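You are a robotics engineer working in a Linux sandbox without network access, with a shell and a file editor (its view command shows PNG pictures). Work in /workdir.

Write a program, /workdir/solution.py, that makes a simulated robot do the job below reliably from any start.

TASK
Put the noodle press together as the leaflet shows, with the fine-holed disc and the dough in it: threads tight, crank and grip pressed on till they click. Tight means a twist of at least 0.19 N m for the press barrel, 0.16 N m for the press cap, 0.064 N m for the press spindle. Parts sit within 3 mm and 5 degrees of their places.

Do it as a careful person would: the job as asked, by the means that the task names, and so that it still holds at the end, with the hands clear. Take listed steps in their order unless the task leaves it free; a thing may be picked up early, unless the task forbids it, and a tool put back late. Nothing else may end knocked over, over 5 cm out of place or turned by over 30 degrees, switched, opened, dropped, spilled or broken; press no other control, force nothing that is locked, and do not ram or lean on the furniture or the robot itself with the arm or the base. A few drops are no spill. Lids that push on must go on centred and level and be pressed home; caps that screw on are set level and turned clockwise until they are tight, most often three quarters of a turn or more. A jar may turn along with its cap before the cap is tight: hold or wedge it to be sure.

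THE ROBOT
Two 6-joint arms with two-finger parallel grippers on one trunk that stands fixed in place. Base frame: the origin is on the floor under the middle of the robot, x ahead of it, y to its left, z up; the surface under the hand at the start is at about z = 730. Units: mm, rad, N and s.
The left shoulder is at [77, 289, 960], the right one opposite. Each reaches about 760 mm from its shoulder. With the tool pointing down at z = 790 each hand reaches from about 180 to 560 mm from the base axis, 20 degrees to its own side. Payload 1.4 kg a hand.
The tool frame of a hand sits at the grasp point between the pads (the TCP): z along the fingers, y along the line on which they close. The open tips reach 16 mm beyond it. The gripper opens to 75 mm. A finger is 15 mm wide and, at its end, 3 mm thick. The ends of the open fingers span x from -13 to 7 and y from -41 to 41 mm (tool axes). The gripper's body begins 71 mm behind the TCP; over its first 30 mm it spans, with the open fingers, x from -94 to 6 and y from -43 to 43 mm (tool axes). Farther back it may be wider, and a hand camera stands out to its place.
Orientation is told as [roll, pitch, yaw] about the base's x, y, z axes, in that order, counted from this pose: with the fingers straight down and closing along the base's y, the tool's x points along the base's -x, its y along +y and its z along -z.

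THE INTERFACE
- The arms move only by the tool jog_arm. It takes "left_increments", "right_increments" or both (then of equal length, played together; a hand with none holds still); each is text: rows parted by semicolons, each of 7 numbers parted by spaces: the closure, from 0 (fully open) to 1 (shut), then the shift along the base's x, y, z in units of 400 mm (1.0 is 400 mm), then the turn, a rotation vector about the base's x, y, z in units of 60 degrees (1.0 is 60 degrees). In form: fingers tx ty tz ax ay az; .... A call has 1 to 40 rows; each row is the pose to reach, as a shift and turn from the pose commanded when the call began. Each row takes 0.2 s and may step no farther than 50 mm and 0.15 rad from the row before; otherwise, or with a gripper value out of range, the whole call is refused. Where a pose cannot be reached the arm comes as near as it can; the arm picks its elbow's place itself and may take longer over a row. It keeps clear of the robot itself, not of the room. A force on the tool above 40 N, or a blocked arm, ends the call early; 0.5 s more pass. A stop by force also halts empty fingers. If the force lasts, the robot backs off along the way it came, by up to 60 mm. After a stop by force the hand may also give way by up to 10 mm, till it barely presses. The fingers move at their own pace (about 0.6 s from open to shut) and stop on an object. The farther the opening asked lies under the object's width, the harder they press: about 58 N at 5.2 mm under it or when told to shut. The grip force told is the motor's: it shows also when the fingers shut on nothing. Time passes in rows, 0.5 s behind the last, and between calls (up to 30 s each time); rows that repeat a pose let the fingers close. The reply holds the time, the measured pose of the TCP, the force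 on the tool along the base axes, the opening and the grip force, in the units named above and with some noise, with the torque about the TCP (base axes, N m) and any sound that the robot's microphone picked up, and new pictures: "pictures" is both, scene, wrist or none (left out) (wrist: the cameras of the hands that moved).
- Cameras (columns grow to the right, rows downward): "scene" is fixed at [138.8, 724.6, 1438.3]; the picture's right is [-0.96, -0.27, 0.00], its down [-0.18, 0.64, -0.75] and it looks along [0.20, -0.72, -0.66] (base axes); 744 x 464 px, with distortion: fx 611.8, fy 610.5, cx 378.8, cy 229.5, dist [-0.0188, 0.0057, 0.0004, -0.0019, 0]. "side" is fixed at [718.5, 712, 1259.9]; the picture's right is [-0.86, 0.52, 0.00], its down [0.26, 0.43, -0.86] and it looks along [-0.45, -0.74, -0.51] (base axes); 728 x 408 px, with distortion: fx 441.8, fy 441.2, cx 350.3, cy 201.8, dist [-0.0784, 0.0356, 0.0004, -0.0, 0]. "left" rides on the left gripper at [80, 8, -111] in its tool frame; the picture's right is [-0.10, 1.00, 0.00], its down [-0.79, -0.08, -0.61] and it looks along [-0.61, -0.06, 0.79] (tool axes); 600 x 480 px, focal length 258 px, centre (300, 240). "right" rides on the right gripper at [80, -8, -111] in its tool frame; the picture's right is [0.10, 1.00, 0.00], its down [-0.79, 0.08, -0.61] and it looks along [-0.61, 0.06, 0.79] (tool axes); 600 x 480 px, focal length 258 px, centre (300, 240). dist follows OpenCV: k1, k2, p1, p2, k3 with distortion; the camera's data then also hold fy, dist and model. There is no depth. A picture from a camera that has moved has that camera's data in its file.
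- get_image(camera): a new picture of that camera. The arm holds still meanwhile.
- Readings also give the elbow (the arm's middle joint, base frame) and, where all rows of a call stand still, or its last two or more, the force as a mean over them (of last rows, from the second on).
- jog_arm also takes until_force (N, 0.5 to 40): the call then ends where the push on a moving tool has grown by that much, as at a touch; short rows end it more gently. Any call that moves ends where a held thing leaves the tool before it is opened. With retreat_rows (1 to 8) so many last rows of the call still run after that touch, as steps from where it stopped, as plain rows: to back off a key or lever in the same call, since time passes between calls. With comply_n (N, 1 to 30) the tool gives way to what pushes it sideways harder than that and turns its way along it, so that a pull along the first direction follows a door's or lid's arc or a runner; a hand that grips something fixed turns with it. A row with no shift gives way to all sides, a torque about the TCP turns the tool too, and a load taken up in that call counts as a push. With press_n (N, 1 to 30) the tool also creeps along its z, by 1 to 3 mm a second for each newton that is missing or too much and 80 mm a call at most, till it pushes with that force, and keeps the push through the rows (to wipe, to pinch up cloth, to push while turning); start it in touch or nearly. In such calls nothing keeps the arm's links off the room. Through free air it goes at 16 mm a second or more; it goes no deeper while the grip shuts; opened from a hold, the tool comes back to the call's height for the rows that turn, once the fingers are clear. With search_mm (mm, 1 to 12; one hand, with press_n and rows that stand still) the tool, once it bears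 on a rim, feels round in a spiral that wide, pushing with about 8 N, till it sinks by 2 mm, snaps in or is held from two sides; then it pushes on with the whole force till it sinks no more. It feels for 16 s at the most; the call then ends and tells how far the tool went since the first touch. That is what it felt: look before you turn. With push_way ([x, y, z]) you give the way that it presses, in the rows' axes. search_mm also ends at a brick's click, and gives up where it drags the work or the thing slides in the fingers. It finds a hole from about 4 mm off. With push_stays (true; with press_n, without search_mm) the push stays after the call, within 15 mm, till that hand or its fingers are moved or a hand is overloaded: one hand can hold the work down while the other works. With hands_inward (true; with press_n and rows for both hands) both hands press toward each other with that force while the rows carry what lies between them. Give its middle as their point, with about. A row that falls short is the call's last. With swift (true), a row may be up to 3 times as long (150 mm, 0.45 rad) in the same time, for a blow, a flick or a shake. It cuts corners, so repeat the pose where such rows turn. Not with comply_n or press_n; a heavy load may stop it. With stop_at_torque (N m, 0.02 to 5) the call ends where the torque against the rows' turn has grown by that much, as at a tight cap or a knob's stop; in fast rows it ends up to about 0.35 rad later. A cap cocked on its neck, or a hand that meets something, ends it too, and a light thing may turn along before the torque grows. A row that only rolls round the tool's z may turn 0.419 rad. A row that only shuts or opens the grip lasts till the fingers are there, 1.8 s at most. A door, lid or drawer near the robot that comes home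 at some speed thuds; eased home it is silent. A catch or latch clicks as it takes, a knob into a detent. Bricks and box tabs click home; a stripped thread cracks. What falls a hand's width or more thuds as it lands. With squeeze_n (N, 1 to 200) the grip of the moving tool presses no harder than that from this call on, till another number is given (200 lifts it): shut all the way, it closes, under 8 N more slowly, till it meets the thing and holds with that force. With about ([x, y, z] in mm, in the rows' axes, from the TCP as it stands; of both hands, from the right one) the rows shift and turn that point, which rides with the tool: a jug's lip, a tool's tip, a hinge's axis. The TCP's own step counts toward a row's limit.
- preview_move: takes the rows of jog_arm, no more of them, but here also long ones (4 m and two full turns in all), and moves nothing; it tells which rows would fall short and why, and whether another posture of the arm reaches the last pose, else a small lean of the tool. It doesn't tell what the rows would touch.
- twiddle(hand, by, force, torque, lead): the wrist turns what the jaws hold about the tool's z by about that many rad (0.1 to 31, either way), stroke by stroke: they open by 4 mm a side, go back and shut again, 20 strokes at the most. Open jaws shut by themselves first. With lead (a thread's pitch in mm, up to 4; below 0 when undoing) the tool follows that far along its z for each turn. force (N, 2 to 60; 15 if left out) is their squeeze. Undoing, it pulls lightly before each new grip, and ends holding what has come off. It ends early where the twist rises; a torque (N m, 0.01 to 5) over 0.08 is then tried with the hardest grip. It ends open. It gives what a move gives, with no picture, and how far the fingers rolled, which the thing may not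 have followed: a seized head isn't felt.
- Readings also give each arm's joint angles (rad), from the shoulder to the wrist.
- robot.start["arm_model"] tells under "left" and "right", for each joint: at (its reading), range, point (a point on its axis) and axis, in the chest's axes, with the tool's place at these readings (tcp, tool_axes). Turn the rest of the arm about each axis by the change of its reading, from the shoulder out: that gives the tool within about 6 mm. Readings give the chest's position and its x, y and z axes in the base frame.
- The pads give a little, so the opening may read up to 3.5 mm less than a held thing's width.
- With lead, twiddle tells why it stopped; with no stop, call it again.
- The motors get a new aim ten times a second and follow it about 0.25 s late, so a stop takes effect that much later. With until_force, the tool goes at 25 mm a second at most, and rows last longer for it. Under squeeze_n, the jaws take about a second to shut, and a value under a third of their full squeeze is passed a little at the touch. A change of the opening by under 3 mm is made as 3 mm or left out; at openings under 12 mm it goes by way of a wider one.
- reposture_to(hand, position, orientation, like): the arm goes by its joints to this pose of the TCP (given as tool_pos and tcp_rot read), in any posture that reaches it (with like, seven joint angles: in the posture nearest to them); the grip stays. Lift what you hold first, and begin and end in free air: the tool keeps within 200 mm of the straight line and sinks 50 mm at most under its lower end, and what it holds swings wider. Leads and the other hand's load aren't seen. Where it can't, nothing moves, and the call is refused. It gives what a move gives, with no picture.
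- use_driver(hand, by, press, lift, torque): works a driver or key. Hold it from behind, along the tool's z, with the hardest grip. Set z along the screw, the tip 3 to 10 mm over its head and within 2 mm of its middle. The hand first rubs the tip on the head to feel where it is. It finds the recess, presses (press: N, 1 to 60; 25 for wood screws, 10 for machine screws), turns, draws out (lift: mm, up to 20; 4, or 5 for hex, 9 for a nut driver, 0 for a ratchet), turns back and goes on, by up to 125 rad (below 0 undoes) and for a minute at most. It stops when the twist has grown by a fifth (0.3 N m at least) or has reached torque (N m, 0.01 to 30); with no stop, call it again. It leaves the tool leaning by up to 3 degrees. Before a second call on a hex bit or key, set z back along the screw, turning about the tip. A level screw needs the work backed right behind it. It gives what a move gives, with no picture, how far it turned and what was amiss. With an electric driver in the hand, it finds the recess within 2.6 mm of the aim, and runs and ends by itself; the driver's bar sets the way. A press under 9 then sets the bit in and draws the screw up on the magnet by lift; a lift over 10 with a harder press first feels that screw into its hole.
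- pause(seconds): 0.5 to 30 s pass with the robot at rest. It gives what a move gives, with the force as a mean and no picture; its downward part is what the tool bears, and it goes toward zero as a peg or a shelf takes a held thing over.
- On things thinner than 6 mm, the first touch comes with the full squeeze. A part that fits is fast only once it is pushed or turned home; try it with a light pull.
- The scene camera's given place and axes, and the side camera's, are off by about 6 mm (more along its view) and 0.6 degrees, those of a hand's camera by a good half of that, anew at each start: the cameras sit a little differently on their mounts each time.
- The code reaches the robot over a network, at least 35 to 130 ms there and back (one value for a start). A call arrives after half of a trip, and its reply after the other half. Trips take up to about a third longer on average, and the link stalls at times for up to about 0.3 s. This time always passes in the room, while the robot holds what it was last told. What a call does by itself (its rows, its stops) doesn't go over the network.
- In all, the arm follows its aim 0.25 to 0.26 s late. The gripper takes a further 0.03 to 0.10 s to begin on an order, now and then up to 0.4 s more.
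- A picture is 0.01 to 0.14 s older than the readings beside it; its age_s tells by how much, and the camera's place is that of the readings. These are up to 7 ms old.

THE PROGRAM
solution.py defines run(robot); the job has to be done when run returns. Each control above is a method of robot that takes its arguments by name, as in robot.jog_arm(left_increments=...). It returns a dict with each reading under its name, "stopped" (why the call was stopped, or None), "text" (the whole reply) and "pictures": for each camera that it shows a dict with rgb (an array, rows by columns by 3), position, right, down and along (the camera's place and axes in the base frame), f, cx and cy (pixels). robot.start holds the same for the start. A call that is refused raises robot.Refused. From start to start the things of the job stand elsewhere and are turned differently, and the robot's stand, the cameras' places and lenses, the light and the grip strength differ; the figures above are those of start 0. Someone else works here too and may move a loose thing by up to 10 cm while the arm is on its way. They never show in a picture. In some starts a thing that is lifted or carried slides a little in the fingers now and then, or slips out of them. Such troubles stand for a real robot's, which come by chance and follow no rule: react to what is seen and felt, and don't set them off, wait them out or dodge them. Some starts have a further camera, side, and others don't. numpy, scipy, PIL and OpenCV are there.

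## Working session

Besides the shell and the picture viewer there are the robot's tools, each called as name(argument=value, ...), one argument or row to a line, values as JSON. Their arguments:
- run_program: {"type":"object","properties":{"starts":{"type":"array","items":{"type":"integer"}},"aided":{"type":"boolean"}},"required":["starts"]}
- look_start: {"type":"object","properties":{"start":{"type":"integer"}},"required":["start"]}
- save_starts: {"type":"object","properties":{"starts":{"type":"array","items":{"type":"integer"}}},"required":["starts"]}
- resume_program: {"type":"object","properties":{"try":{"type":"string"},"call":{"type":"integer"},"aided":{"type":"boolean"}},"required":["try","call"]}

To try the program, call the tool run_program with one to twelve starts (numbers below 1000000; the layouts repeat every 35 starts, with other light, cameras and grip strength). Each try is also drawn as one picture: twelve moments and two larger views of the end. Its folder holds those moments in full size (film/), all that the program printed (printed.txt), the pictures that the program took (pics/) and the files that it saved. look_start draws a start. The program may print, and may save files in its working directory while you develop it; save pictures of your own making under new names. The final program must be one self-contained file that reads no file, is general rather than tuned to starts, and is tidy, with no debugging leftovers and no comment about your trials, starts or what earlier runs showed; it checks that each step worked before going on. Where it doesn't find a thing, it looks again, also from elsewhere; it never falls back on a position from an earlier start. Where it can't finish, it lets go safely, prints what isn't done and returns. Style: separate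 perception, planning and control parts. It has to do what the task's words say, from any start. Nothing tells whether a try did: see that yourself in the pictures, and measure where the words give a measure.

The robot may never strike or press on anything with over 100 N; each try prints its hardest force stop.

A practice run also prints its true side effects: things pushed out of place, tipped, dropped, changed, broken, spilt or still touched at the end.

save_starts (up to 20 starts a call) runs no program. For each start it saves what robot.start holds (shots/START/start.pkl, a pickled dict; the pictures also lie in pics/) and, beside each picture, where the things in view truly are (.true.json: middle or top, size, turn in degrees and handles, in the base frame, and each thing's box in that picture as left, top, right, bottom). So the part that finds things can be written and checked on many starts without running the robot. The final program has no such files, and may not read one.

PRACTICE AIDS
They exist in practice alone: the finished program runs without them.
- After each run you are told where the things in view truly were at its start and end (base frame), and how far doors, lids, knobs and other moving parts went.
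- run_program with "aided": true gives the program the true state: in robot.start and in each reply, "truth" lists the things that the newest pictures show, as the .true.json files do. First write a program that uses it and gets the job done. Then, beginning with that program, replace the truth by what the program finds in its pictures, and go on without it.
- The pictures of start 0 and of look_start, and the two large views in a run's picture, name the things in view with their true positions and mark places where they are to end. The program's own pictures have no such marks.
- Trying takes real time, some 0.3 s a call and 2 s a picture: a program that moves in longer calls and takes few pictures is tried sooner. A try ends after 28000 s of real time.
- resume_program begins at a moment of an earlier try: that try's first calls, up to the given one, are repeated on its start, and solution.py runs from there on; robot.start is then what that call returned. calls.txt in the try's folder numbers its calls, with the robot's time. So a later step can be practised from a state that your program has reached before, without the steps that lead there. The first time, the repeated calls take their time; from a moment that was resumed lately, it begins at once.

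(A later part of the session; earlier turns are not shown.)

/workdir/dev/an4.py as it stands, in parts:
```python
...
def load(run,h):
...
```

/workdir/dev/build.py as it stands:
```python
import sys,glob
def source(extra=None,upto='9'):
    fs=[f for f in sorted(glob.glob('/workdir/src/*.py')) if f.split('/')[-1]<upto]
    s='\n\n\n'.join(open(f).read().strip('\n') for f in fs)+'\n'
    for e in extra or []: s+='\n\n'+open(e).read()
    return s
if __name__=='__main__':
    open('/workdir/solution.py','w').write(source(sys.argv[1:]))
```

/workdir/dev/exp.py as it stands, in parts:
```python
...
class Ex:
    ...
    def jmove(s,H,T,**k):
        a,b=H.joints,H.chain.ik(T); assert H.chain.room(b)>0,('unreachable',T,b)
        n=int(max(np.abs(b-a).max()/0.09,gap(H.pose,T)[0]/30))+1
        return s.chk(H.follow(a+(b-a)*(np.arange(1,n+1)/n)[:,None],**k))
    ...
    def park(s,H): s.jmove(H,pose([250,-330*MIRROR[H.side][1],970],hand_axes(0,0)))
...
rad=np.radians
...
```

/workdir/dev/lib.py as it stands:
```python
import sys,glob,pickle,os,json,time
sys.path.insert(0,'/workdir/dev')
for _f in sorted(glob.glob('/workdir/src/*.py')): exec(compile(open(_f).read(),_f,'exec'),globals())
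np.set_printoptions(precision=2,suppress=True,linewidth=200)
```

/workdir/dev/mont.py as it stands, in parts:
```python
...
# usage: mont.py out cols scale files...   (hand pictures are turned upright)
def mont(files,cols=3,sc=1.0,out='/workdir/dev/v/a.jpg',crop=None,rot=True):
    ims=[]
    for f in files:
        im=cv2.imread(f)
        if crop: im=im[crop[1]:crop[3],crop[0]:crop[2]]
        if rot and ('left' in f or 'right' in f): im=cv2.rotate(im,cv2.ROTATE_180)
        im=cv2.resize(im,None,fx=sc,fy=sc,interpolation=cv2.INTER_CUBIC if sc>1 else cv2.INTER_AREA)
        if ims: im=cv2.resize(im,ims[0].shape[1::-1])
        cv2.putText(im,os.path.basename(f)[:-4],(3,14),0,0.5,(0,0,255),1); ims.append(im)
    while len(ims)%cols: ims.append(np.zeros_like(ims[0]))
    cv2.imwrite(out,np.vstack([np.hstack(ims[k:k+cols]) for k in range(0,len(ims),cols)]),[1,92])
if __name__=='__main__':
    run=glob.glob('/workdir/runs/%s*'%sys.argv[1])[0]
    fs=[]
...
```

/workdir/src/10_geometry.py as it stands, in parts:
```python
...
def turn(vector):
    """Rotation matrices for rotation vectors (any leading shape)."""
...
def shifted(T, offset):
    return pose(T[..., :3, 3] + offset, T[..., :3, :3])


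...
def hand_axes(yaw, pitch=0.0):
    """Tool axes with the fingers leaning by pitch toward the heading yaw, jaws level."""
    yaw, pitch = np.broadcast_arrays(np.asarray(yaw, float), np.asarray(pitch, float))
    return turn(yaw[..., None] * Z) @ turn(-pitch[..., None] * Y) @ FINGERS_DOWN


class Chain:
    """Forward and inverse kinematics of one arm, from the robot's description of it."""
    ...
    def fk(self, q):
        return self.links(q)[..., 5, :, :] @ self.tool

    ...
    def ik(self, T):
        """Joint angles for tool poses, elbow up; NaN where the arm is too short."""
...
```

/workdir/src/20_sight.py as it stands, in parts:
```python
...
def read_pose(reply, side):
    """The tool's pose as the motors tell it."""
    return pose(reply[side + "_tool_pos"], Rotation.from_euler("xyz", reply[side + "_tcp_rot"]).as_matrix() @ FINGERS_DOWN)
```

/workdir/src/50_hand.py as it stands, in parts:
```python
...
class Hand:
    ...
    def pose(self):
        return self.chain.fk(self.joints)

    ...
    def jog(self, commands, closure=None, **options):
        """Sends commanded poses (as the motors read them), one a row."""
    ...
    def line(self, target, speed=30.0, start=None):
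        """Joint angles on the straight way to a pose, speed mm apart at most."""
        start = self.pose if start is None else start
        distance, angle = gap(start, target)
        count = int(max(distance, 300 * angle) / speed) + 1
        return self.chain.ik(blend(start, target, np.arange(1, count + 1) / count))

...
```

run_program(
  starts=[0],
  aided=true,
)

```text
start 0: the program ran to its end; ended at 138 s after 80 calls; force stops 0; side effects: none; picture: runs/007_start0/film.png
truly, at the start (base frame, mm): fine-holed disc middle [279.0, 185.0, 753.0], turned -90.0 degrees; dough roll middle [495.0, 226.0, 783.0], turned -161.0 degrees; press piston middle [384.0, 268.0, 754.0], turned 86.0 degrees; press barrel middle [290.0, 0.0, 767.0], turned 54.0 degrees; press cap middle [209.0, -92.0, 757.0], turned 25.0 degrees; press spindle middle [459.0, -360.0, 801.0], turned -90.0 degrees; press crank middle [349.0, -365.0, 764.0], turned -90.0 degrees; wooden crank grip middle [472.0, -31.0, 753.0], turned 129.0 degrees; star disc middle [279.0, 100.0, 753.0], turned -90.0 degrees; blue parts board middle [369.0, -70.0, 753.0], turned -90.0 degrees; press ring middle [409.0, -40.0, 751.0], turned -90.0 degrees; ribbon disc middle [279.0, 270.0, 753.0], turned -90.0 degrees; noodle press leaflet middle [701.0, 155.0, 863.0], turned -88.0 degrees
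truly, at the end (base frame, mm): fine-holed disc middle [357.0, -172.0, 755.0], turned -107.0 degrees; dough roll middle [495.0, 226.0, 783.0], turned -161.0 degrees; press piston middle [384.0, 268.0, 754.0], turned 86.0 degrees; press barrel middle [269.0, 12.0, 767.0], turned 151.0 degrees; press cap middle [209.0, -92.0, 757.0], turned 25.0 degrees; press spindle middle [459.0, -360.0, 801.0], turned -90.0 degrees; press crank middle [349.0, -365.0, 764.0], turned -90.0 degrees; wooden crank grip middle [472.0, -31.0, 753.0], turned 129.0 degrees; press ring middle [358.0, -126.0, 751.0], turned -91.0 degrees; blue parts board middle [369.0, -70.0, 753.0], turned -90.0 degrees; star disc middle [279.0, 100.0, 753.0], turned -90.0 degrees; ribbon disc middle [279.0, 270.0, 753.0], turned -90.0 degrees
9.99 -82.91 764.07] F [ 1.  -0.5 -2.3] T [0.15 0.01 0.05] w 18.0 gf 57.7
  st 39 down left pos [349.57 -83.17 759.82] F [-0.2  1.   2. ] T [ 0.29  0.02 -0.01] w 18.0 gf 57.5
  st 40 open left pos [352.73 -86.75 761.59] F [ 0.2 -0.3  0.5] T [ 0.08 -0.01  0.  ] w 45.0 gf 0.1
  fit 3 ring step [-2.55  0.7  -1.26] [ 0.24  0.12 -0.17] match 0.86 seen 1.00 doubt [1.21 0.25 0.47]
  truth ring [359.0, -125.0, 751.0] -90.0 0 [742.0, 761.0]
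MARK ring call 43
  fit 4 disc step [3.45 5.05 0.61] [-0.16  0.02  0.87] match 0.92 seen 1.00 doubt [0.59 0.57 0.77]
  miss 1.8690517455124582 0.5048870135434979
  st 51 gripped disc left pos [271.23 183.79 762.85] F [-0.7 -0.9 -1. ] T [ 0.01  0.03 -0.02] w 47.2 gf 14.3
  fit 5 disc_held step [ 0.05 -0.09  1.  ] [ 0.09  0.62 -0.03] match 0.90 seen 0.63 doubt [0.78 0.33 1.38]
  fit 6 disc_align step [ 0.51  0.   -0.17] [ 0.11 -0.39 -0.04] match 0.87 seen 0.63 doubt [0.76 0.33 1.43]
  fit 6 disc_align step [6.03 2.09 2.01] [ 0.38 -0.13 -0.29] match 0.76 seen 0.69 doubt [0.27 0.18 0.36]
  rel [-7.53 -3.92 16.  ] tilt [0.78 0.93]
  miss 4.664147731183444
  fit 7 disc_align step [ 0.22  0.03 -0.25] [ 0.01 -0.08 -0.01] match 0.94 seen 0.63 doubt [0.76 0.31 1.4 ]
  fit 7 disc_align step [ 0.02 -0.32  0.37] [0.11 0.06 0.06] match 0.78 seen 0.47 doubt [0.41 0.28 0.6 ]
  rel [2.92 2.51 6.53] tilt [-0.62 -0.2 ]
  miss 0.3929694255819225
MARK discover call 69
2.0441869557910444
  st 75  left pos [ 345.43 -171.03  777.07] F [ 2.5 -4.8 -0.2] T [ 0.06  0.01 -0.03] w 47.2 gf 14.2
t: 134.6
left_tool_pos: [355.6, -176.0, 785.8]
left_tcp_rot: [0.002, -0.387, -1.009]
left_ft_force: [2.6, -4.2, -0.5]
left_mean force: [2.39, -4.31, -0.41]
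left_wrist_torque: [0.04, -0.01, -0.01]
left_grip_width: 62.2
left_gripper_force: 0.1
left_joint angles: [1.016, 1.155, 0.0, 0.82, 0.778, 1.576, 0.007]
left_elbow: [198.0, 78.0, 1066.9]
right_tool_pos: [246.6, -330.0, 971.9]
right_tcp_rot: [0.002, -0.007, -0.162]
right_ft_force: [1.5, 0.3, 0.0]
right_mean force: [0.45, 0.05, -0.24]
right_wrist_torque: [-0.08, -0.02, 0.02]
right_grip_width: 75.0
right_gripper_force: 0.1
right_joint angles: [-0.161, -0.155, 0.0, 1.998, 1.29, 1.569, 0.002]
right_elbow: [40.1, -297.2, 1221.1]
left joints allow a turn about the tool's z of: [2.094, -2.094]
chest position: [0.0, 0.1, 959.9]
chest axes: [[1.0, 0.0, 0.0], [0.0, 1.0, 0.0], [0.0, 0.0, 1.0]]
  truth disc [357.0, -172.0, 755.0] -107.0 25 [742.0, 768.0]
  truth ring [358.0, -126.0, 751.0] -91.0 0 [742.0, 761.0]
MARK disc call 80
```

```bash
cd /workdir && head -20 runs/007_start0/printed.txt; cat > dev/vs.py <<'EOF'
import cv2,numpy as np,sys,glob,os
# usage: vs.py RUN width scale patterns... : packs pictures saved by the program
run=sorted(glob.glob('/workdir/runs/%s*'%sys.argv[1]))[0]; W=int(sys.argv[2]); sc=float(sys.argv[3]); fs=[]
for a in sys.argv[4:]: fs+=sorted(glob.glob(run+'/'+a))
rows=[[]]
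for f in fs:
    im=cv2.imread(f)
    if '/pics/' in f and ('left' in f or 'right' in f): im=cv2.rotate(im,cv2.ROTATE_180)
    im=cv2.resize(im,None,fx=sc,fy=sc,interpolation=cv2.INTER_CUBIC if sc>1 else cv2.INTER_AREA); cv2.putText(im,os.path.basename(f)[:-4],(3,14),0,0.5,(0,0,255),1)
    if rows[-1] and sum(i.shape[1] for i in rows[-1])+im.shape[1]>W: rows.append([])
    rows[-1].append(im)
w=max(sum(i.shape[1] for i in r) for r in rows); out=[]
for r in rows:
    h=max(i.shape[0] for i in r); x=np.hstack([np.pad(i,((0,h-i.shape[0]),(0,0),(0,0))) for i in r]); out.append(np.pad(x,((0,0),(0,w-x.shape[1]),(0,0))))
cv2.imwrite('/workdir/dev/v/a.jpg',np.vstack(out),[1,90])
EOF
ls runs/007_start0/pics/*.png | tail -4; python3 dev/vs.py 007 1400 0.85 'v*.jpg' 'pics/0[78]*_left.png'
```

```text
{'left': 1098, 'right': 1106} [357.71 -71.45  -0.01]
MARK surveyed call 19
  fit 1 ring step [-5.32 -1.71 -2.04] [ 0.29  0.03 -0.01] match 0.86 seen 1.00 doubt [1.3  0.26 0.48]
  miss 4.197970708797623 4.374439746715859
  st 30 gripped ring left pos [396.26   0.61 757.69] F [-0.8  2.6 10.8] T [0.2  0.14 0.01] w 18.0 gf 58.0
  fit 2 ring_held step [-0.01 -3.58 -0.41] [ 0.16  0.11 -0.22] match 0.87 seen 0.30 doubt [0.66 0.24 1.17]
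  st 38  left pos [349.99 -82.91 764.07] F [ 1.  -0.5 -2.3] T [0.15 0.01 0.05] w 18.0 gf 57.7
  st 39 down left pos [349.57 -83.17 759.82] F [-0.2  1.   2. ] T [ 0.29  0.02 -0.01] w 18.0 gf 57.5
  st 40 open left pos [352.73 -86.75 761.59] F [ 0.2 -0.3  0.5] T [ 0.08 -0.01  0.  ] w 45.0 gf 0.1
  fit 3 ring step [-2.55  0.7  -1.26] [ 0.24  0.12 -0.17] match 0.86 seen 1.00 doubt [1.21 0.25 0.47]
  truth ring [359.0, -125.0, 751.0] -90.0 0 [742.0, 761.0]
MARK ring call 43
  fit 4 disc step [3.45 5.05 0.61] [-0.16  0.02  0.87] match 0.92 seen 1.00 doubt [0.59 0.57 0.77]
  miss 1.8690517455124582 0.5048870135434979
  st 51 gripped disc left pos [271.23 183.79 762.85] F [-0.7 -0.9 -1. ] T [ 0.01  0.03 -0.02] w 47.2 gf 14.3
  fit 5 disc_held step [ 0.05 -0.09  1.  ] [ 0.09  0.62 -0.03] match 0.90 seen 0.63 doubt [0.78 0.33 1.38]
  fit 6 disc_align step [ 0.51  0.   -0.17] [ 0.11 -0.39 -0.04] match 0.87 seen 0.63 doubt [0.76 0.33 1.43]
  fit 6 disc_align step [6.03 2.09 2.01] [ 0.38 -0.13 -0.29] match 0.76 seen 0.69 doubt [0.27 0.18 0.36]
  rel [-7.53 -3.92 16.  ] tilt [0.78 0.93]
  miss 4.664147731183444
runs/007_start0/pics/074_left.png
runs/007_start0/pics/082_left.png
runs/007_start0/pics/096_left.png
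runs/007_start0/pics/099_left.png
```

View /workdir/dev/v/a.jpg

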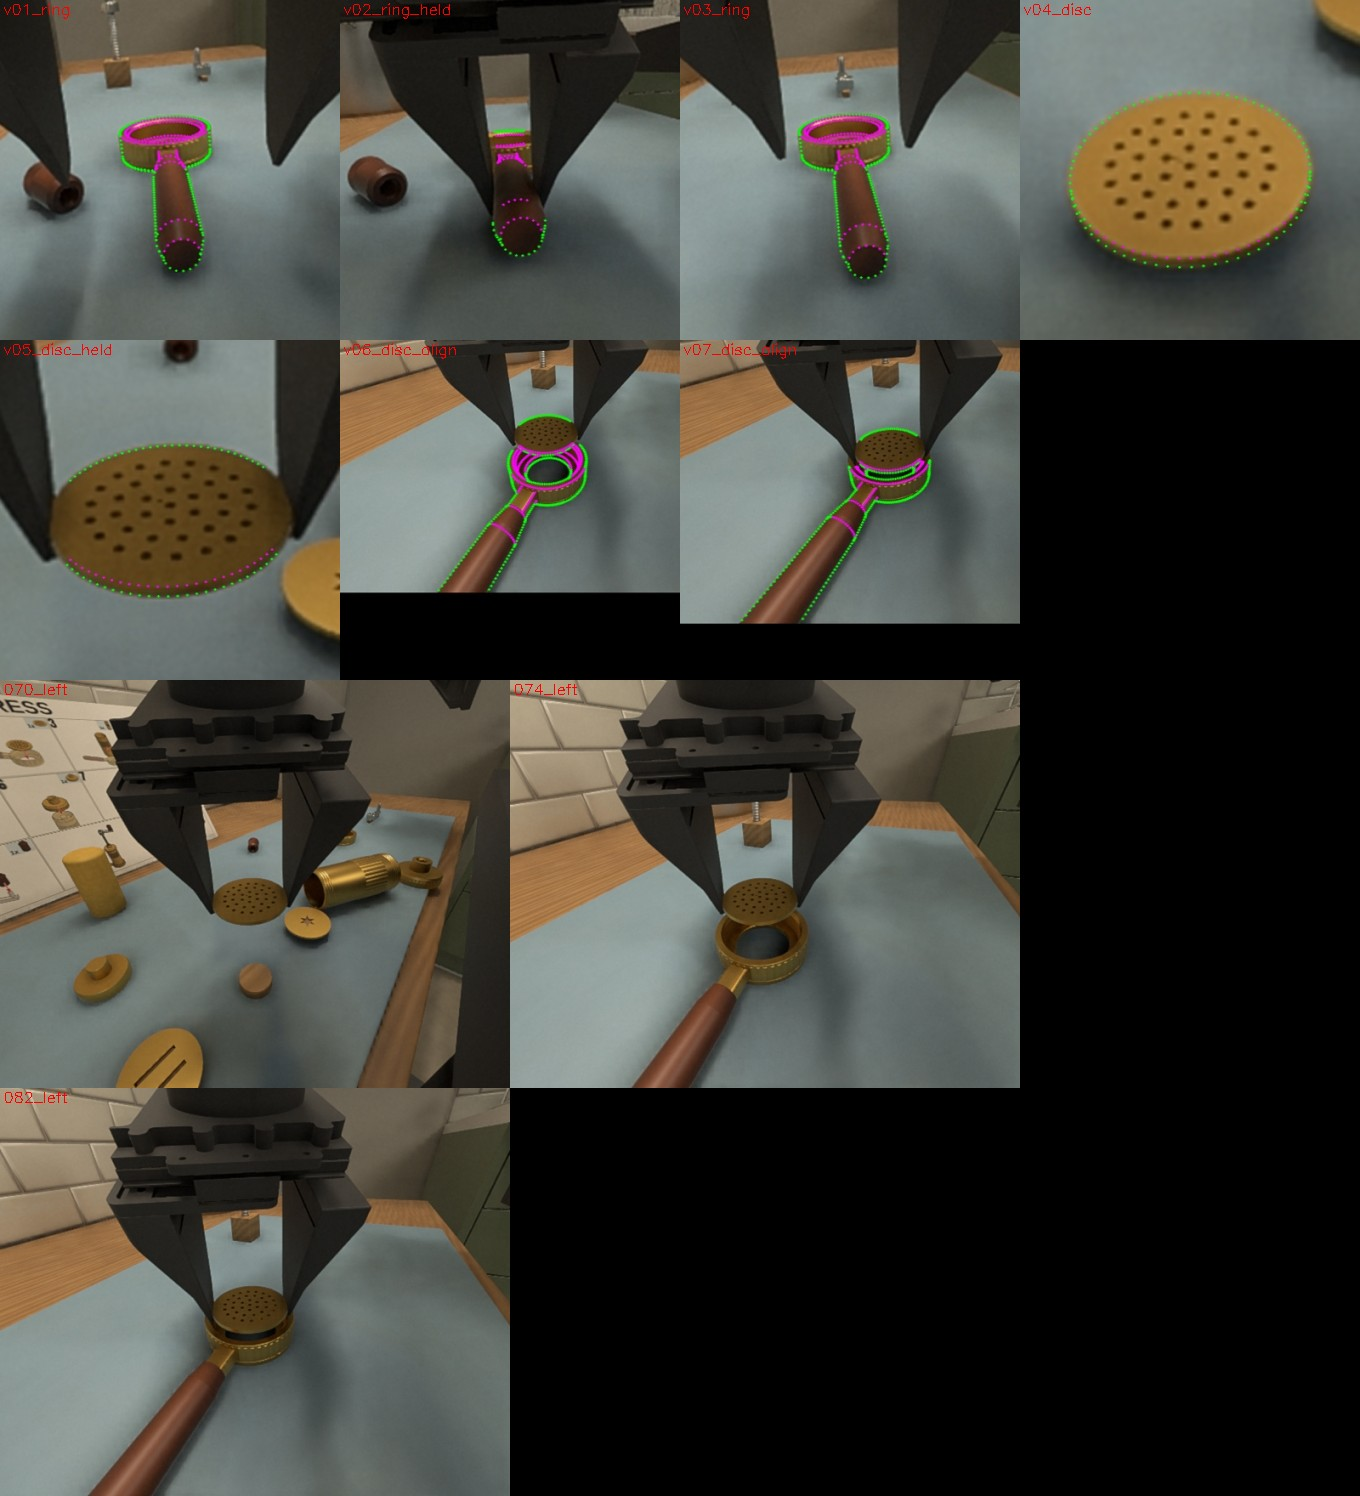

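```bash
cd /workdir && cat > dev/jr.py <<'EOF'
from lib import *
def trace(run,side):
    L=pickle.load(open(glob.glob(f'runs/{run}*')[0]+'/log.pkl','rb')); st=pickle.load(open('shots/0/start.pkl','rb')); ch=Chain(L[0] if 'arm_model' in L[0] else st,side)
    cmd=read_pose(L[0],side); out=[]
    for i,d in enumerate(L):
        if side+'_joint angles' not in d: continue
        q=(np.array(d[side+'_joint angles'])[ch.MOVING]+ch.ik(read_pose(d,side)))/2
        t=d['kw'].get(side+'_increments'); n=0; qs=None
        if t:
            rows=np.array([[float(v) for v in r.split()] for r in t.split(';')]); n=len(rows)
            Ts=pose(cmd[:3,3]+400*rows[:,1:4],turn(rows[:,4:]*np.radians(60))@cmd[:3,:3]); qs=ch.ik(Ts); cmd=Ts[-1]
        out.append((i,d['call'],n,ch.ik(cmd),q,d,qs))
    return out
if __name__=='__main__':
    o=trace(sys.argv[1],sys.argv[2]); a,b=int(sys.argv[3]),int(sys.argv[4])
    f=lambda v:' '.join('%6.1f'%x for x in np.clip(v*1e3,-999,999))
    for p,c in zip(o,o[1:]):
        if a<=c[0]<=b and c[2]: print(c[0],'%2d'%c[2],'dcmd',f(c[3]-p[3]),'| dq',f(c[4]-p[4]),'| lead',f(c[3]-c[4]))
EOF
python3 dev/jr.py 007 left 20 80; grep -n "barrel" -c runs/007_start0/texts.txt; python3 - <<'EOF'
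import pickle
L=pickle.load(open('/workdir/runs/007_start0/log.pkl','rb'))
for i,d in enumerate(L):
    for t in d.get('truth') or []:
        if 'barrel' in t['name']: print(i,t['centre'],t['yaw'],end='; ')
EOF
```

```text
20 25 dcmd  735.6  643.6 -263.0 -758.4 -499.2 -913.7 | dq  730.3  612.8 -236.8 -743.9 -496.2 -889.4 | lead    3.9   19.5  -18.6   -7.6  -12.8  -11.1
21  4 dcmd  -15.6  130.4  126.5 -252.3   17.5  -10.2 | dq   -6.6  133.1  103.9 -255.5    2.2  -13.0 | lead   -5.2   16.9    4.0   -4.4    2.5   -8.3
23  3 dcmd   54.4   84.9  -50.7  -68.0   15.4   59.3 | dq   44.6   85.3  -31.4  -68.5   10.8   42.7 | lead    4.6   16.4  -15.2   -3.9    7.2    8.3
24  5 dcmd   23.1   56.8  -22.3  -46.7   13.2   27.9 | dq   19.8   50.8  -30.6  -28.0   13.0   27.5 | lead    7.8   22.4   -6.9  -22.6    7.4    8.6
25  1 dcmd    3.2    5.7   17.5  -15.7   -0.0    0.0 | dq    1.2    1.5    1.4  -14.4    0.9    3.4 | lead    9.8   26.6    9.1  -23.9    6.5    5.2
26  1 dcmd    2.0    4.3    7.1   -1.3   -0.0  -15.7 | dq    0.2    0.6   -0.4   -0.8   -0.3   -0.9 | lead   11.7   30.3   16.6  -24.4    6.8   -9.6
27  1 dcmd    1.9    3.9    7.3   -0.6    0.0   -3.8 | dq    1.2   -2.2    5.0   -6.6    0.4    0.8 | lead   12.4   36.3   19.0  -18.4    6.4  -14.2
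28  1 dcmd    0.1    6.4    2.2   23.5   -0.1   -4.5 | dq   -0.2   -0.2    0.7    1.5   -1.9   -4.7 | lead   12.7   42.9   20.4    3.6    8.2  -14.0
29  1 dcmd    0.9    6.5    1.4    6.6    1.1    0.1 | dq    0.5    1.8   -0.9    0.6    2.0    0.1 | lead   13.0   47.6   22.7    9.7    7.3  -14.0
30  6 dcmd    0.0    0.0    0.0    0.0    0.0    0.0 | dq    4.1   -1.3    0.2   20.1  -14.8    5.1 | lead    9.0   48.8   22.5  -10.5   22.0  -19.1
31  3 dcmd   -0.1  -97.6  -25.2   72.6    0.2   -0.1 | dq   -0.3  -16.5   -2.6   44.9    4.6   -2.4 | lead    9.2  -32.3   -0.1   17.2   17.6  -16.8
33  6 dcmd  223.3   25.7  -80.1  -75.6  101.2  245.1 | dq  226.7   -9.8  -62.1  -33.3  116.9  218.7 | lead    5.7    3.2  -18.2  -25.1    1.9    9.6
34  5 dcmd  -15.5   50.6    0.2  -84.4  -24.8   15.1 | dq   -5.4   50.5   -4.1  -73.3   -1.7   20.8 | lead   -4.3    3.3  -13.9  -36.2  -21.2    3.9
35  1 dcmd   -4.8   -0.2   17.8   -9.7  -24.5  -15.2 | dq   -2.6    1.4    5.5  -14.6  -15.9   -2.1 | lead   -6.5    1.6   -1.6  -31.2  -29.7   -9.3
36  1 dcmd   -2.1  -26.3  -17.3   23.9   -8.2   -6.1 | dq   -2.4   -3.5   -1.4    7.0   -8.3   -5.0 | lead   -6.2  -21.1  -17.6  -14.2  -29.6  -10.4
37  1 dcmd   -0.0    0.1   -1.5    0.0   -0.1   -1.4 | dq   -0.4    1.5   -0.7    0.9   -1.0   -0.6 | lead   -5.9  -22.6  -18.4  -15.1  -28.7  -11.2
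38  1 dcmd   14.4   -1.3   -1.6  -21.0   16.0   -1.8 | dq    5.6   -0.8   -0.2   -6.0    1.2   -6.2 | lead    2.9  -23.0  -19.8  -30.0  -13.8   -6.8
39  4 dcmd    0.9   43.5   25.4  -22.8    4.9   17.8 | dq    1.1   13.2    1.7  -12.5    0.7    4.4 | lead    2.8    7.3    3.9  -40.3   -9.6    6.6
40  2 dcmd    0.0    0.0    0.0    0.0    0.0    0.0 | dq    0.3   -0.3    0.4  -22.0    1.0    2.5 | lead    2.5    7.6    3.6  -18.3  -10.6    4.0
41  5 dcmd  -63.2 -184.4   81.9  119.1  -41.7  -63.5 | dq  -55.7 -155.2   73.9   93.7  -39.5  -48.0 | lead   -4.9  -21.5   11.6    7.1  -12.8  -11.5
43  7 dcmd    0.0 -137.7 -153.2  273.1   -0.0    0.0 | dq   -3.1 -140.6 -130.2  269.6   -2.0   -4.6 | lead   -1.8  -18.6  -11.4   10.6  -10.8   -6.9
44 11 dcmd -324.7 -755.3  835.6  107.5  347.4  395.9 | dq -324.6 -759.2  812.0  111.1  325.6  374.1 | lead   -1.9  -14.8   12.2    7.1   11.0   14.9
45  4 dcmd   15.9  230.6  180.7 -406.0   16.1    9.9 | dq    6.9  212.7  181.3 -392.1   15.8   13.2 | lead    7.1    3.1   11.6   -6.8   11.3   11.6
47  2 dcmd   16.9  165.1  -34.6 -138.6    5.5   15.6 | dq   14.0  164.2  -12.0 -133.7    3.2   15.4 | lead   10.0    3.9  -11.0  -11.7   13.7   11.7
48  5 dcmd   11.9  106.6  -12.4 -107.8    5.4    8.4 | dq   16.7  100.6  -16.0 -100.3    6.8   10.2 | lead    5.2    9.9   -7.4  -19.2   12.3    9.9
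49  1 dcmd  -14.7    4.9   17.8   -6.8  -16.5  -15.8 | dq   -7.0    6.7    2.3  -16.8   -3.3   -7.2 | lead   -2.5    8.0    8.0   -9.2   -0.9    1.3
50  1 dcmd   -3.2  -28.2   -0.2   23.9   -1.5   14.6 | dq   -1.0   -4.5    0.2   10.4    0.4    7.7 | lead   -4.7  -15.8    7.6    4.2   -2.8    8.3
51  6 dcmd    0.0    0.0    0.0    0.0    0.0    0.0 | dq   -4.3   -7.6    4.6    4.0   -0.4    4.6 | lead   -0.4   -8.2    3.0    0.2   -2.5    3.7
52  7 dcmd   -0.1 -300.6 -156.3  439.5    0.0   -0.1 | dq    0.8 -294.6 -144.5  438.0    0.5    2.2 | lead   -1.3  -14.1   -8.9    1.7   -3.0    1.4
54 20 dcmd  556.6  999.0 -999.0  669.2   98.9  251.1 | dq  552.5  999.0 -999.0  666.0  104.1  259.1 | lead    2.8   10.9   -3.9    4.9   -8.2   -6.6
55  8 dcmd  -15.5    4.7  253.7 -260.0   -6.7   17.8 | dq   -8.0   -1.9  239.6 -241.8   -6.2    4.3 | lead   -4.7   17.5   10.2  -13.4   -8.6    6.9
57  3 dcmd   -4.8  -50.2   60.7  -22.8   -7.5  -18.4 | dq   -4.2  -20.5   79.6  -49.2   -6.3   -6.4 | lead   -5.3  -12.2   -8.8   13.0   -9.9   -5.1
58  1 dcmd   14.8   -2.9  -18.7   31.9   -1.3   16.1 | dq    4.6   -1.8  -10.2   33.0   -3.2    6.9 | lead    4.8  -13.3  -17.4   11.9   -7.9    4.1
59  1 dcmd    2.1   -0.7   -9.3  -23.6   16.2  -14.6 | dq    2.7    0.2  -24.4    2.7    6.7   -4.1 | lead    4.2  -14.2   -2.2  -14.4    1.6   -6.4
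60  1 dcmd    0.0   -1.5   18.1   -6.0  -14.7   14.7 | dq    0.3    0.3   11.9  -15.7   -6.0    6.4 | lead    4.0  -15.9    4.0   -4.8   -7.2    1.8
61  1 dcmd  -14.7   -1.6    3.3   23.9   14.8  -14.6 | dq   -5.8   -1.0   15.2   12.3    2.3   -7.4 | lead   -5.0  -16.5   -7.9    6.8    5.3   -5.3
62  1 dcmd   -0.8    0.3  -18.0    0.1    2.9   14.5 | dq   -0.0    1.4   -4.1    2.7    4.1    5.3 | lead   -5.7  -17.5  -21.8    4.2    4.1    3.9
64  2 dcmd   -2.1   33.7  -17.4    9.5  -19.8  -15.3 | dq   -4.9    2.5  -29.7   11.2  -13.8   -6.7 | lead   -2.8   13.7   -9.5    2.4   -2.0   -4.7
65  1 dcmd   14.7    3.6   18.5  -24.3   16.5   15.8 | dq    6.1    3.8   -1.6   -8.2   11.9    6.8 | lead    5.8   13.5   10.5  -13.6    2.6    4.3
66  1 dcmd    2.6    0.0   12.1   -0.6  -15.0  -14.4 | dq    3.2   -0.3   30.1  -12.3   -5.4   -4.1 | lead    5.1   13.8   -7.5   -2.0   -6.9   -6.0
67  1 dcmd    0.0   -0.1  -17.5   22.0    0.0   14.5 | dq    0.9    0.2   -9.8   15.1    1.7    3.7 | lead    4.3   13.5  -15.1    4.9   -8.5    4.7
68  1 dcmd  -14.7    0.2   -7.8  -21.5   -1.3    0.1 | dq   -6.6    0.2   -5.0  -10.2   -2.0   -0.1 | lead   -3.8   13.5  -17.9   -6.4   -7.9    4.9
69  1 dcmd    0.0   -0.1   -2.7   21.5   -0.0    0.0 | dq    0.4    5.2  -14.4   19.2    2.6    0.4 | lead   -4.2    8.2   -6.2   -4.0  -10.5    4.6
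70  4 dcmd   -1.0    7.1   30.7  -41.4   -2.0  -15.6 | dq   -0.7    3.4   20.4  -37.8   -6.0   -4.5 | lead   -4.5   11.9    4.1   -7.6   -6.4   -6.5
71  1 dcmd    0.1  -28.1    0.8   23.9   16.5   16.0 | dq   -0.6   -1.6   -1.1    3.7    4.6    4.7 | lead   -3.9  -14.6    6.0   12.6    5.4    4.7
72  1 dcmd    0.0   -3.1    2.3    6.6    3.3   -0.0 | dq   -0.2    0.1    0.1    0.8   -0.6   -0.1 | lead   -3.7  -17.8    8.2   18.3    9.3    4.9
73  1 dcmd    0.0   -3.1    2.1    5.7    3.8    0.0 | dq    0.7   -2.7    5.7   -2.0    1.8    1.6 | lead   -4.4  -18.2    4.6   26.1   11.4    3.2
74  1 dcmd    0.0    0.1  -17.7    7.7    2.2  -14.4 | dq   -0.5   -0.9   -4.3   17.2    5.0   -5.3 | lead   -3.8  -17.3   -8.8   16.7    8.6   -5.9
75  1 dcmd   -0.0   -0.2   15.8  -23.7  -16.4   14.3 | dq   -0.1   -1.2    3.3   -5.6   -4.3    3.7 | lead   -3.7  -16.2    3.6   -1.5   -3.6    4.7
77  2 dcmd    0.0    0.0    0.0    0.0    0.0    0.0 | dq   -2.1   -1.2   -0.8    0.4    2.3   -0.6 | lead   -1.6  -15.1    4.4   -2.0   -5.8    5.3
78  4 dcmd   -0.9 -126.0   96.2   59.5    0.1  -15.8 | dq   -0.4 -119.2   92.2   49.9   -1.1   -6.2 | lead   -2.1  -21.9    8.4    7.6   -4.6   -4.3
80  7 dcmd   -0.0   53.7 -381.8  355.0   -0.1    0.0 | dq   -2.0    8.1 -346.9  345.4   -1.0   -2.4 | lead   -0.1   23.8  -26.4   17.3   -3.7   -1.9
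0
0 [290.0, 0.0, 767.0] 54.0; 1 [290.0, 0.0, 767.0] 54.0; 2 [290.0, 0.0, 767.0] 54.0; 3 [290.0, 0.0, 767.0] 54.0; 4 [290.0, 0.0, 767.0] 54.0; 5 [290.0, 0.0, 767.0] 54.0; 6 [290.0, 0.0, 767.0] 54.0; 7 [290.0, 0.0, 767.0] 54.0; 8 [290.0, 0.0, 767.0] 54.0; 9 [290.0, 0.0, 767.0] 54.0; 10 [290.0, 0.0, 767.0] 54.0; 11 [290.0, 0.0, 767.0] 54.0; 12 [290.0, 0.0, 767.0] 54.0; 13 [290.0, 0.0, 767.0] 54.0; 14 [290.0, 0.0, 767.0] 54.0; 15 [290.0, 0.0, 767.0] 54.0; 16 [290.0, 0.0, 767.0] 54.0; 17 [290.0, 0.0, 767.0] 54.0; 18 [290.0, 0.0, 767.0] 54.0; 19 [290.0, 0.0, 767.0] 54.0; 20 [290.0, 0.0, 767.0] 54.0; 21 [290.0, 0.0, 767.0] 54.0; 22 [290.0, 0.0, 767.0] 54.0; 23 [290.0, 0.0, 767.0] 54.0; 24 [290.0, 0.0, 767.0] 151.0; 25 [288.0, 1.0, 767.0] 151.0; 26 [270.0, 11.0, 767.0] 151.0; 27 [269.0, 12.0, 767.0] 151.0; 28 [269.0, 12.0, 767.0] 151.0; 29 [269.0, 12.0, 767.0] 151.0; 30 [269.0, 12.0, 767.0] 151.0; 31 [269.0, 12.0, 767.0] 151.0; 32 [269.0, 12.0, 767.0] 151.0; 33 [269.0, 12.0, 767.0] 151.0; 34 [269.0, 12.0, 767.0] 151.0; 35 [269.0, 12.0, 767.0] 151.0; 36 [269.0, 12.0, 767.0] 151.0; 37 [269.0, 12.0, 767.0] 151.0; 38 [269.0, 12.0, 767.0] 151.0; 39 [269.0, 12.0, 767.0] 151.0; 40 [269.0, 12.0, 767.0] 151.0; 41 [269.0, 12.0, 767.0] 151.0; 42 [269.0, 12.0, 767.0] 151.0; 43 [269.0, 12.0, 767.0] 151.0; 44 [269.0, 12.0, 767.0] 151.0; 45 [269.0, 12.0, 767.0] 151.0; 46 [269.0, 12.0, 767.0] 151.0; 47 [269.0, 12.0, 767.0] 151.0; 48 [269.0, 12.0, 767.0] 151.0; 49 [269.0, 12.0, 767.0] 151.0; 50 [269.0, 12.0, 767.0] 151.0; 51 [269.0, 12.0, 767.0] 151.0; 52 [269.0, 12.0, 767.0] 151.0; 53 [269.0, 12.0, 767.0] 151.0; 54 [269.0, 12.0, 767.0] 151.0; 55 [269.0, 12.0, 767.0] 151.0; 56 [269.0, 12.0, 767.0] 151.0; 57 [269.0, 12.0, 767.0] 151.0; 58 [269.0, 12.0, 767.0] 151.0; 59 [269.0, 12.0, 767.0] 151.0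; 60 [269.0, 12.0, 767.0] 151.0; 61 [269.0, 12.0, 767.0] 151.0; 62 [269.0, 12.0, 767.0] 151.0; 63 [269.0, 12.0, 767.0] 151.0; 64 [269.0, 12.0, 767.0] 151.0; 65 [269.0, 12.0, 767.0] 151.0; 66 [269.0, 12.0, 767.0] 151.0; 67 [269.0, 12.0, 767.0] 151.0; 68 [269.0, 12.0, 767.0] 151.0; 69 [269.0, 12.0, 767.0] 151.0; 70 [269.0, 12.0, 767.0] 151.0; 71 [269.0, 12.0, 767.0] 151.0; 72 [269.0, 12.0, 767.0] 151.0; 73 [269.0, 12.0, 767.0] 151.0; 74 [269.0, 12.0, 767.0] 151.0; 75 [269.0, 12.0, 767.0] 151.0; 76 [269.0, 12.0, 767.0] 151.0; 77 [269.0, 12.0, 767.0] 151.0; 78 [269.0, 12.0, 767.0] 151.0; 79 [269.0, 12.0, 767.0] 151.0; 80 [269.0, 12.0, 767.0] 151.0; 
```

```bash
cd /workdir && cat > dev/x2.py <<'EOF'
STATE=None
def script(e):
    R=e.R; out=[]; rng=np.random.default_rng(0)
    def raw(qs,tag):
        R.jog(R.chain.fk(np.array(qs))); R.lead=qs[-1]-R.q; out.append((tag,np.array(qs[-1]),R.q.copy(),R.force.copy()))
    e.park(e.L)
    for k,T in enumerate((pose([340,-180,900],hand_axes(rad(40),0)),pose([500,0,860],hand_axes(rad(34),rad(30))))):
        cmd=read_pose(R.reply,'right') if k==0 else R.chain.fk(c)
        a=R.chain.ik(cmd) if k==0 else c; c=R.chain.ik(T); R.lead=a-R.q
        raw([a+(c-a)*min(1,i/14) for i in range(1,18)],'go')
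        for d in [-2]*8+[2]*26+[-2]*26:
            c=c+d*1e-3*np.array([1,1,-1,1,1,1]); raw([c]*2,'stair%d'%k)
        for n in (1,3,6,12):
            for d in (1,1,-1,-1,1,-1):
                b=c+d*0.04*np.array([1,1,-1,1,1,1]); raw([c+(b-c)*i/n for i in range(1,n+1)],'ramp%d_%d'%(k,n)); c=b; raw([c]*3,'rest')
        for n in (6,12):
            for i in range(8):
                c=c+rng.normal(0,.006,6); A=np.array([8,24,20,20,12,10])*1e-3*np.array([1,1,-1,1,1,1])
                raw([c+A*(-1)**j*(1-j/n) for j in range(n+1)]+[c]*2,'dith%d_%d'%(k,n))
    pickle.dump(out,open('fr.pkl','wb'))
EOF
python3 dev/build.py dev/debug.py dev/exp.py dev/x2.py
```

```text
(no output)
```

run_program(
  starts=[0],
  aided=true,
)

```text
start 0: the program ran to its end; ended at 357 s after 251 calls; force stops 0; side effects: none; picture: runs/008_start0/film.png
truly, at the start (base frame, mm): fine-holed disc middle [279.0, 185.0, 753.0], turned -90.0 degrees; dough roll middle [495.0, 226.0, 783.0], turned -161.0 degrees; press piston middle [384.0, 268.0, 754.0], turned 86.0 degrees; press barrel middle [290.0, 0.0, 767.0], turned 54.0 degrees; press cap middle [209.0, -92.0, 757.0], turned 25.0 degrees; press spindle middle [459.0, -360.0, 801.0], turned -90.0 degrees; press crank middle [349.0, -365.0, 764.0], turned -90.0 degrees; wooden crank grip middle [472.0, -31.0, 753.0], turned 129.0 degrees; star disc middle [279.0, 100.0, 753.0], turned -90.0 degrees; blue parts board middle [369.0, -70.0, 753.0], turned -90.0 degrees; press ring middle [409.0, -40.0, 751.0], turned -90.0 degrees; ribbon disc middle [279.0, 270.0, 753.0], turned -90.0 degrees; noodle press leaflet middle [701.0, 155.0, 863.0], turned -88.0 degrees
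truly, at the end (base frame, mm): fine-holed disc middle [279.0, 185.0, 753.0], turned -90.0 degrees; dough roll middle [495.0, 226.0, 783.0], turned -161.0 degrees; press piston middle [384.0, 268.0, 754.0], turned 86.0 degrees; press barrel middle [290.0, 0.0, 767.0], turned 54.0 degrees; press cap middle [209.0, -92.0, 757.0], turned 25.0 degrees; press spindle middle [459.0, -360.0, 801.0], turned -90.0 degrees; press crank middle [349.0, -365.0, 764.0], turned -90.0 degrees; wooden crank grip middle [472.0, -31.0, 753.0], turned 129.0 degrees; press ring middle [409.0, -40.0, 751.0], turned -90.0 degrees; blue parts board middle [369.0, -70.0, 753.0], turned -90.0 degrees; ribbon disc middle [279.0, 270.0, 753.0], turned -90.0 degrees; noodle press leaflet middle [701.0, 155.0, 863.0], turned -88.0 degrees; star disc middle [279.0, 100.0, 753.0], turned -90.0 degrees
```

```bash
cd /workdir && python3 -c "import matplotlib; print(matplotlib.__version__)"; cat > dev/fr.py <<'EOF'
from lib import *
o=pickle.load(open(glob.glob('runs/%s*'%sys.argv[1])[0]+'/fr.pkl','rb'))
im=np.full((6*190,1500,3),255,np.uint8)
col={'s':(0,0,0),'r':(255,0,0),'d':(0,0,255),'g':(0,150,0)}
for j in range(6):
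    y0=95+190*j
    for g in (-20,-10,0,10,20): cv2.line(im,(0,y0-3*g),(1500,y0-3*g),(200,200,200) if g else (120,120,120),1)
    P=[(5+6*i,int(y0-3e3*(c-q)[j])) for i,(t,c,q,f) in enumerate(o)]
    cv2.polylines(im,[np.array(P)],False,(170,170,170),1)
    for p,x in zip(P,o): cv2.circle(im,p,2,(0,160,0) if x[0]=='rest' else col[x[0][0]],-1)
cv2.imwrite('dev/v/a.png',im)
EOF
python3 dev/fr.py 008
```

```text
Traceback (most recent call last):
  File "<string>", line 1, in <module>
    import matplotlib; print(matplotlib.__version__)
    ^^^^^^^^^^^^^^^^^
ModuleNotFoundError: No module named 'matplotlib'
```

View /workdir/dev/v/a.png

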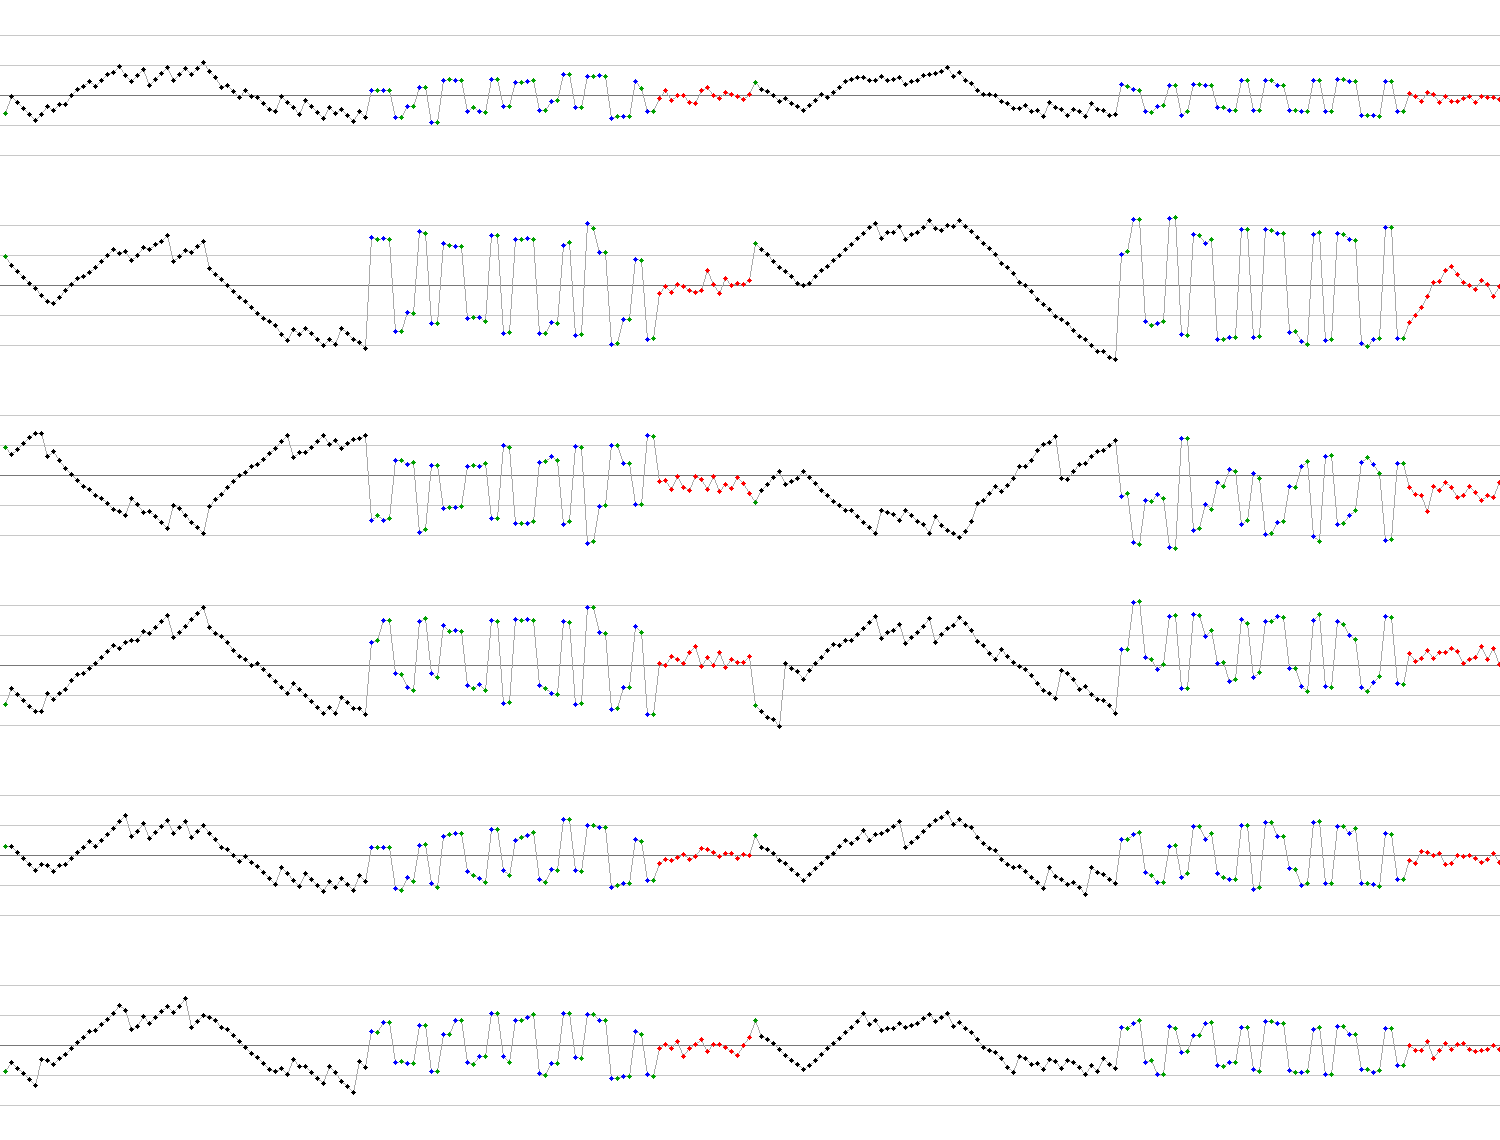

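```bash
cd /workdir && cat > dev/x3.py <<'EOF'
STATE=None
def aim(H,goal,run,trim,n,extra=None,which=np.ones(6,bool)):
    K=H.DEAD_BAND; s=np.sign(run); c0=H.q+H.lead
    back=goal-run-s*K+trim
    rows=[c0+(back-c0)*.5,back,back]+[goal-run*(1-k/n)+s*K+trim for k in range(1,n+1)]
    if extra is not None: rows+=[rows[-1]+x for x in extra]
    rows=np.where(which,rows,c0)
    H.jog(H.chain.fk(rows)); H.lead=rows[-1]-H.q
def script(e):
    R=e.R; out=[]; rng=np.random.default_rng(0); ch=R.chain
    e.park(e.L)
    for k,T in enumerate((pose([340,-180,860],hand_axes(rad(70),0)),pose([340,-180,980],hand_axes(rad(100),0)),pose([500,0,860],hand_axes(rad(34),rad(30))))):
      e.jmove(R,T)
      for n,lift,least in ((3,8,.018),(4,14,.03),(2,8,.015)):
        for rep in range(3):
            G=shifted(T,rng.normal(0,3,3)); goal=ch.ik(G); tr=goal-ch.ik(shifted(G,[0,0,lift])); run=np.where(tr>=0,1,-1)*np.maximum(np.abs(tr),least); trim=np.zeros(6); errs=[]; qe=[]
            for it in range(4):
                aim(R,goal,run,trim,n); d=goal-R.q; errs.append(ch.fk(R.q)[:3,3]-G[:3,3]); qe.append(d); trim=trim+d*(1 if it==0 else .6)
            p0=ch.fk(R.q)[:3,3]; dq=ch.ik(shifted(G,[0,0,-5]))-goal; c=R.q+R.lead+dq
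            R.jog(ch.fk(c[None])); R.lead=c-R.q; d=ch.fk(R.q)[:3,3]-p0
            out.append((k,n,np.array(errs),np.array(qe),d,dq))
            print(k,n,np.linalg.norm(np.array(errs)[:,:2],axis=1),np.array(errs)[:,2],'step',d)
    pickle.dump(out,open('fr.pkl','wb'))
EOF
python3 dev/build.py dev/debug.py dev/exp.py dev/x3.py
```

```text
(no output)
```

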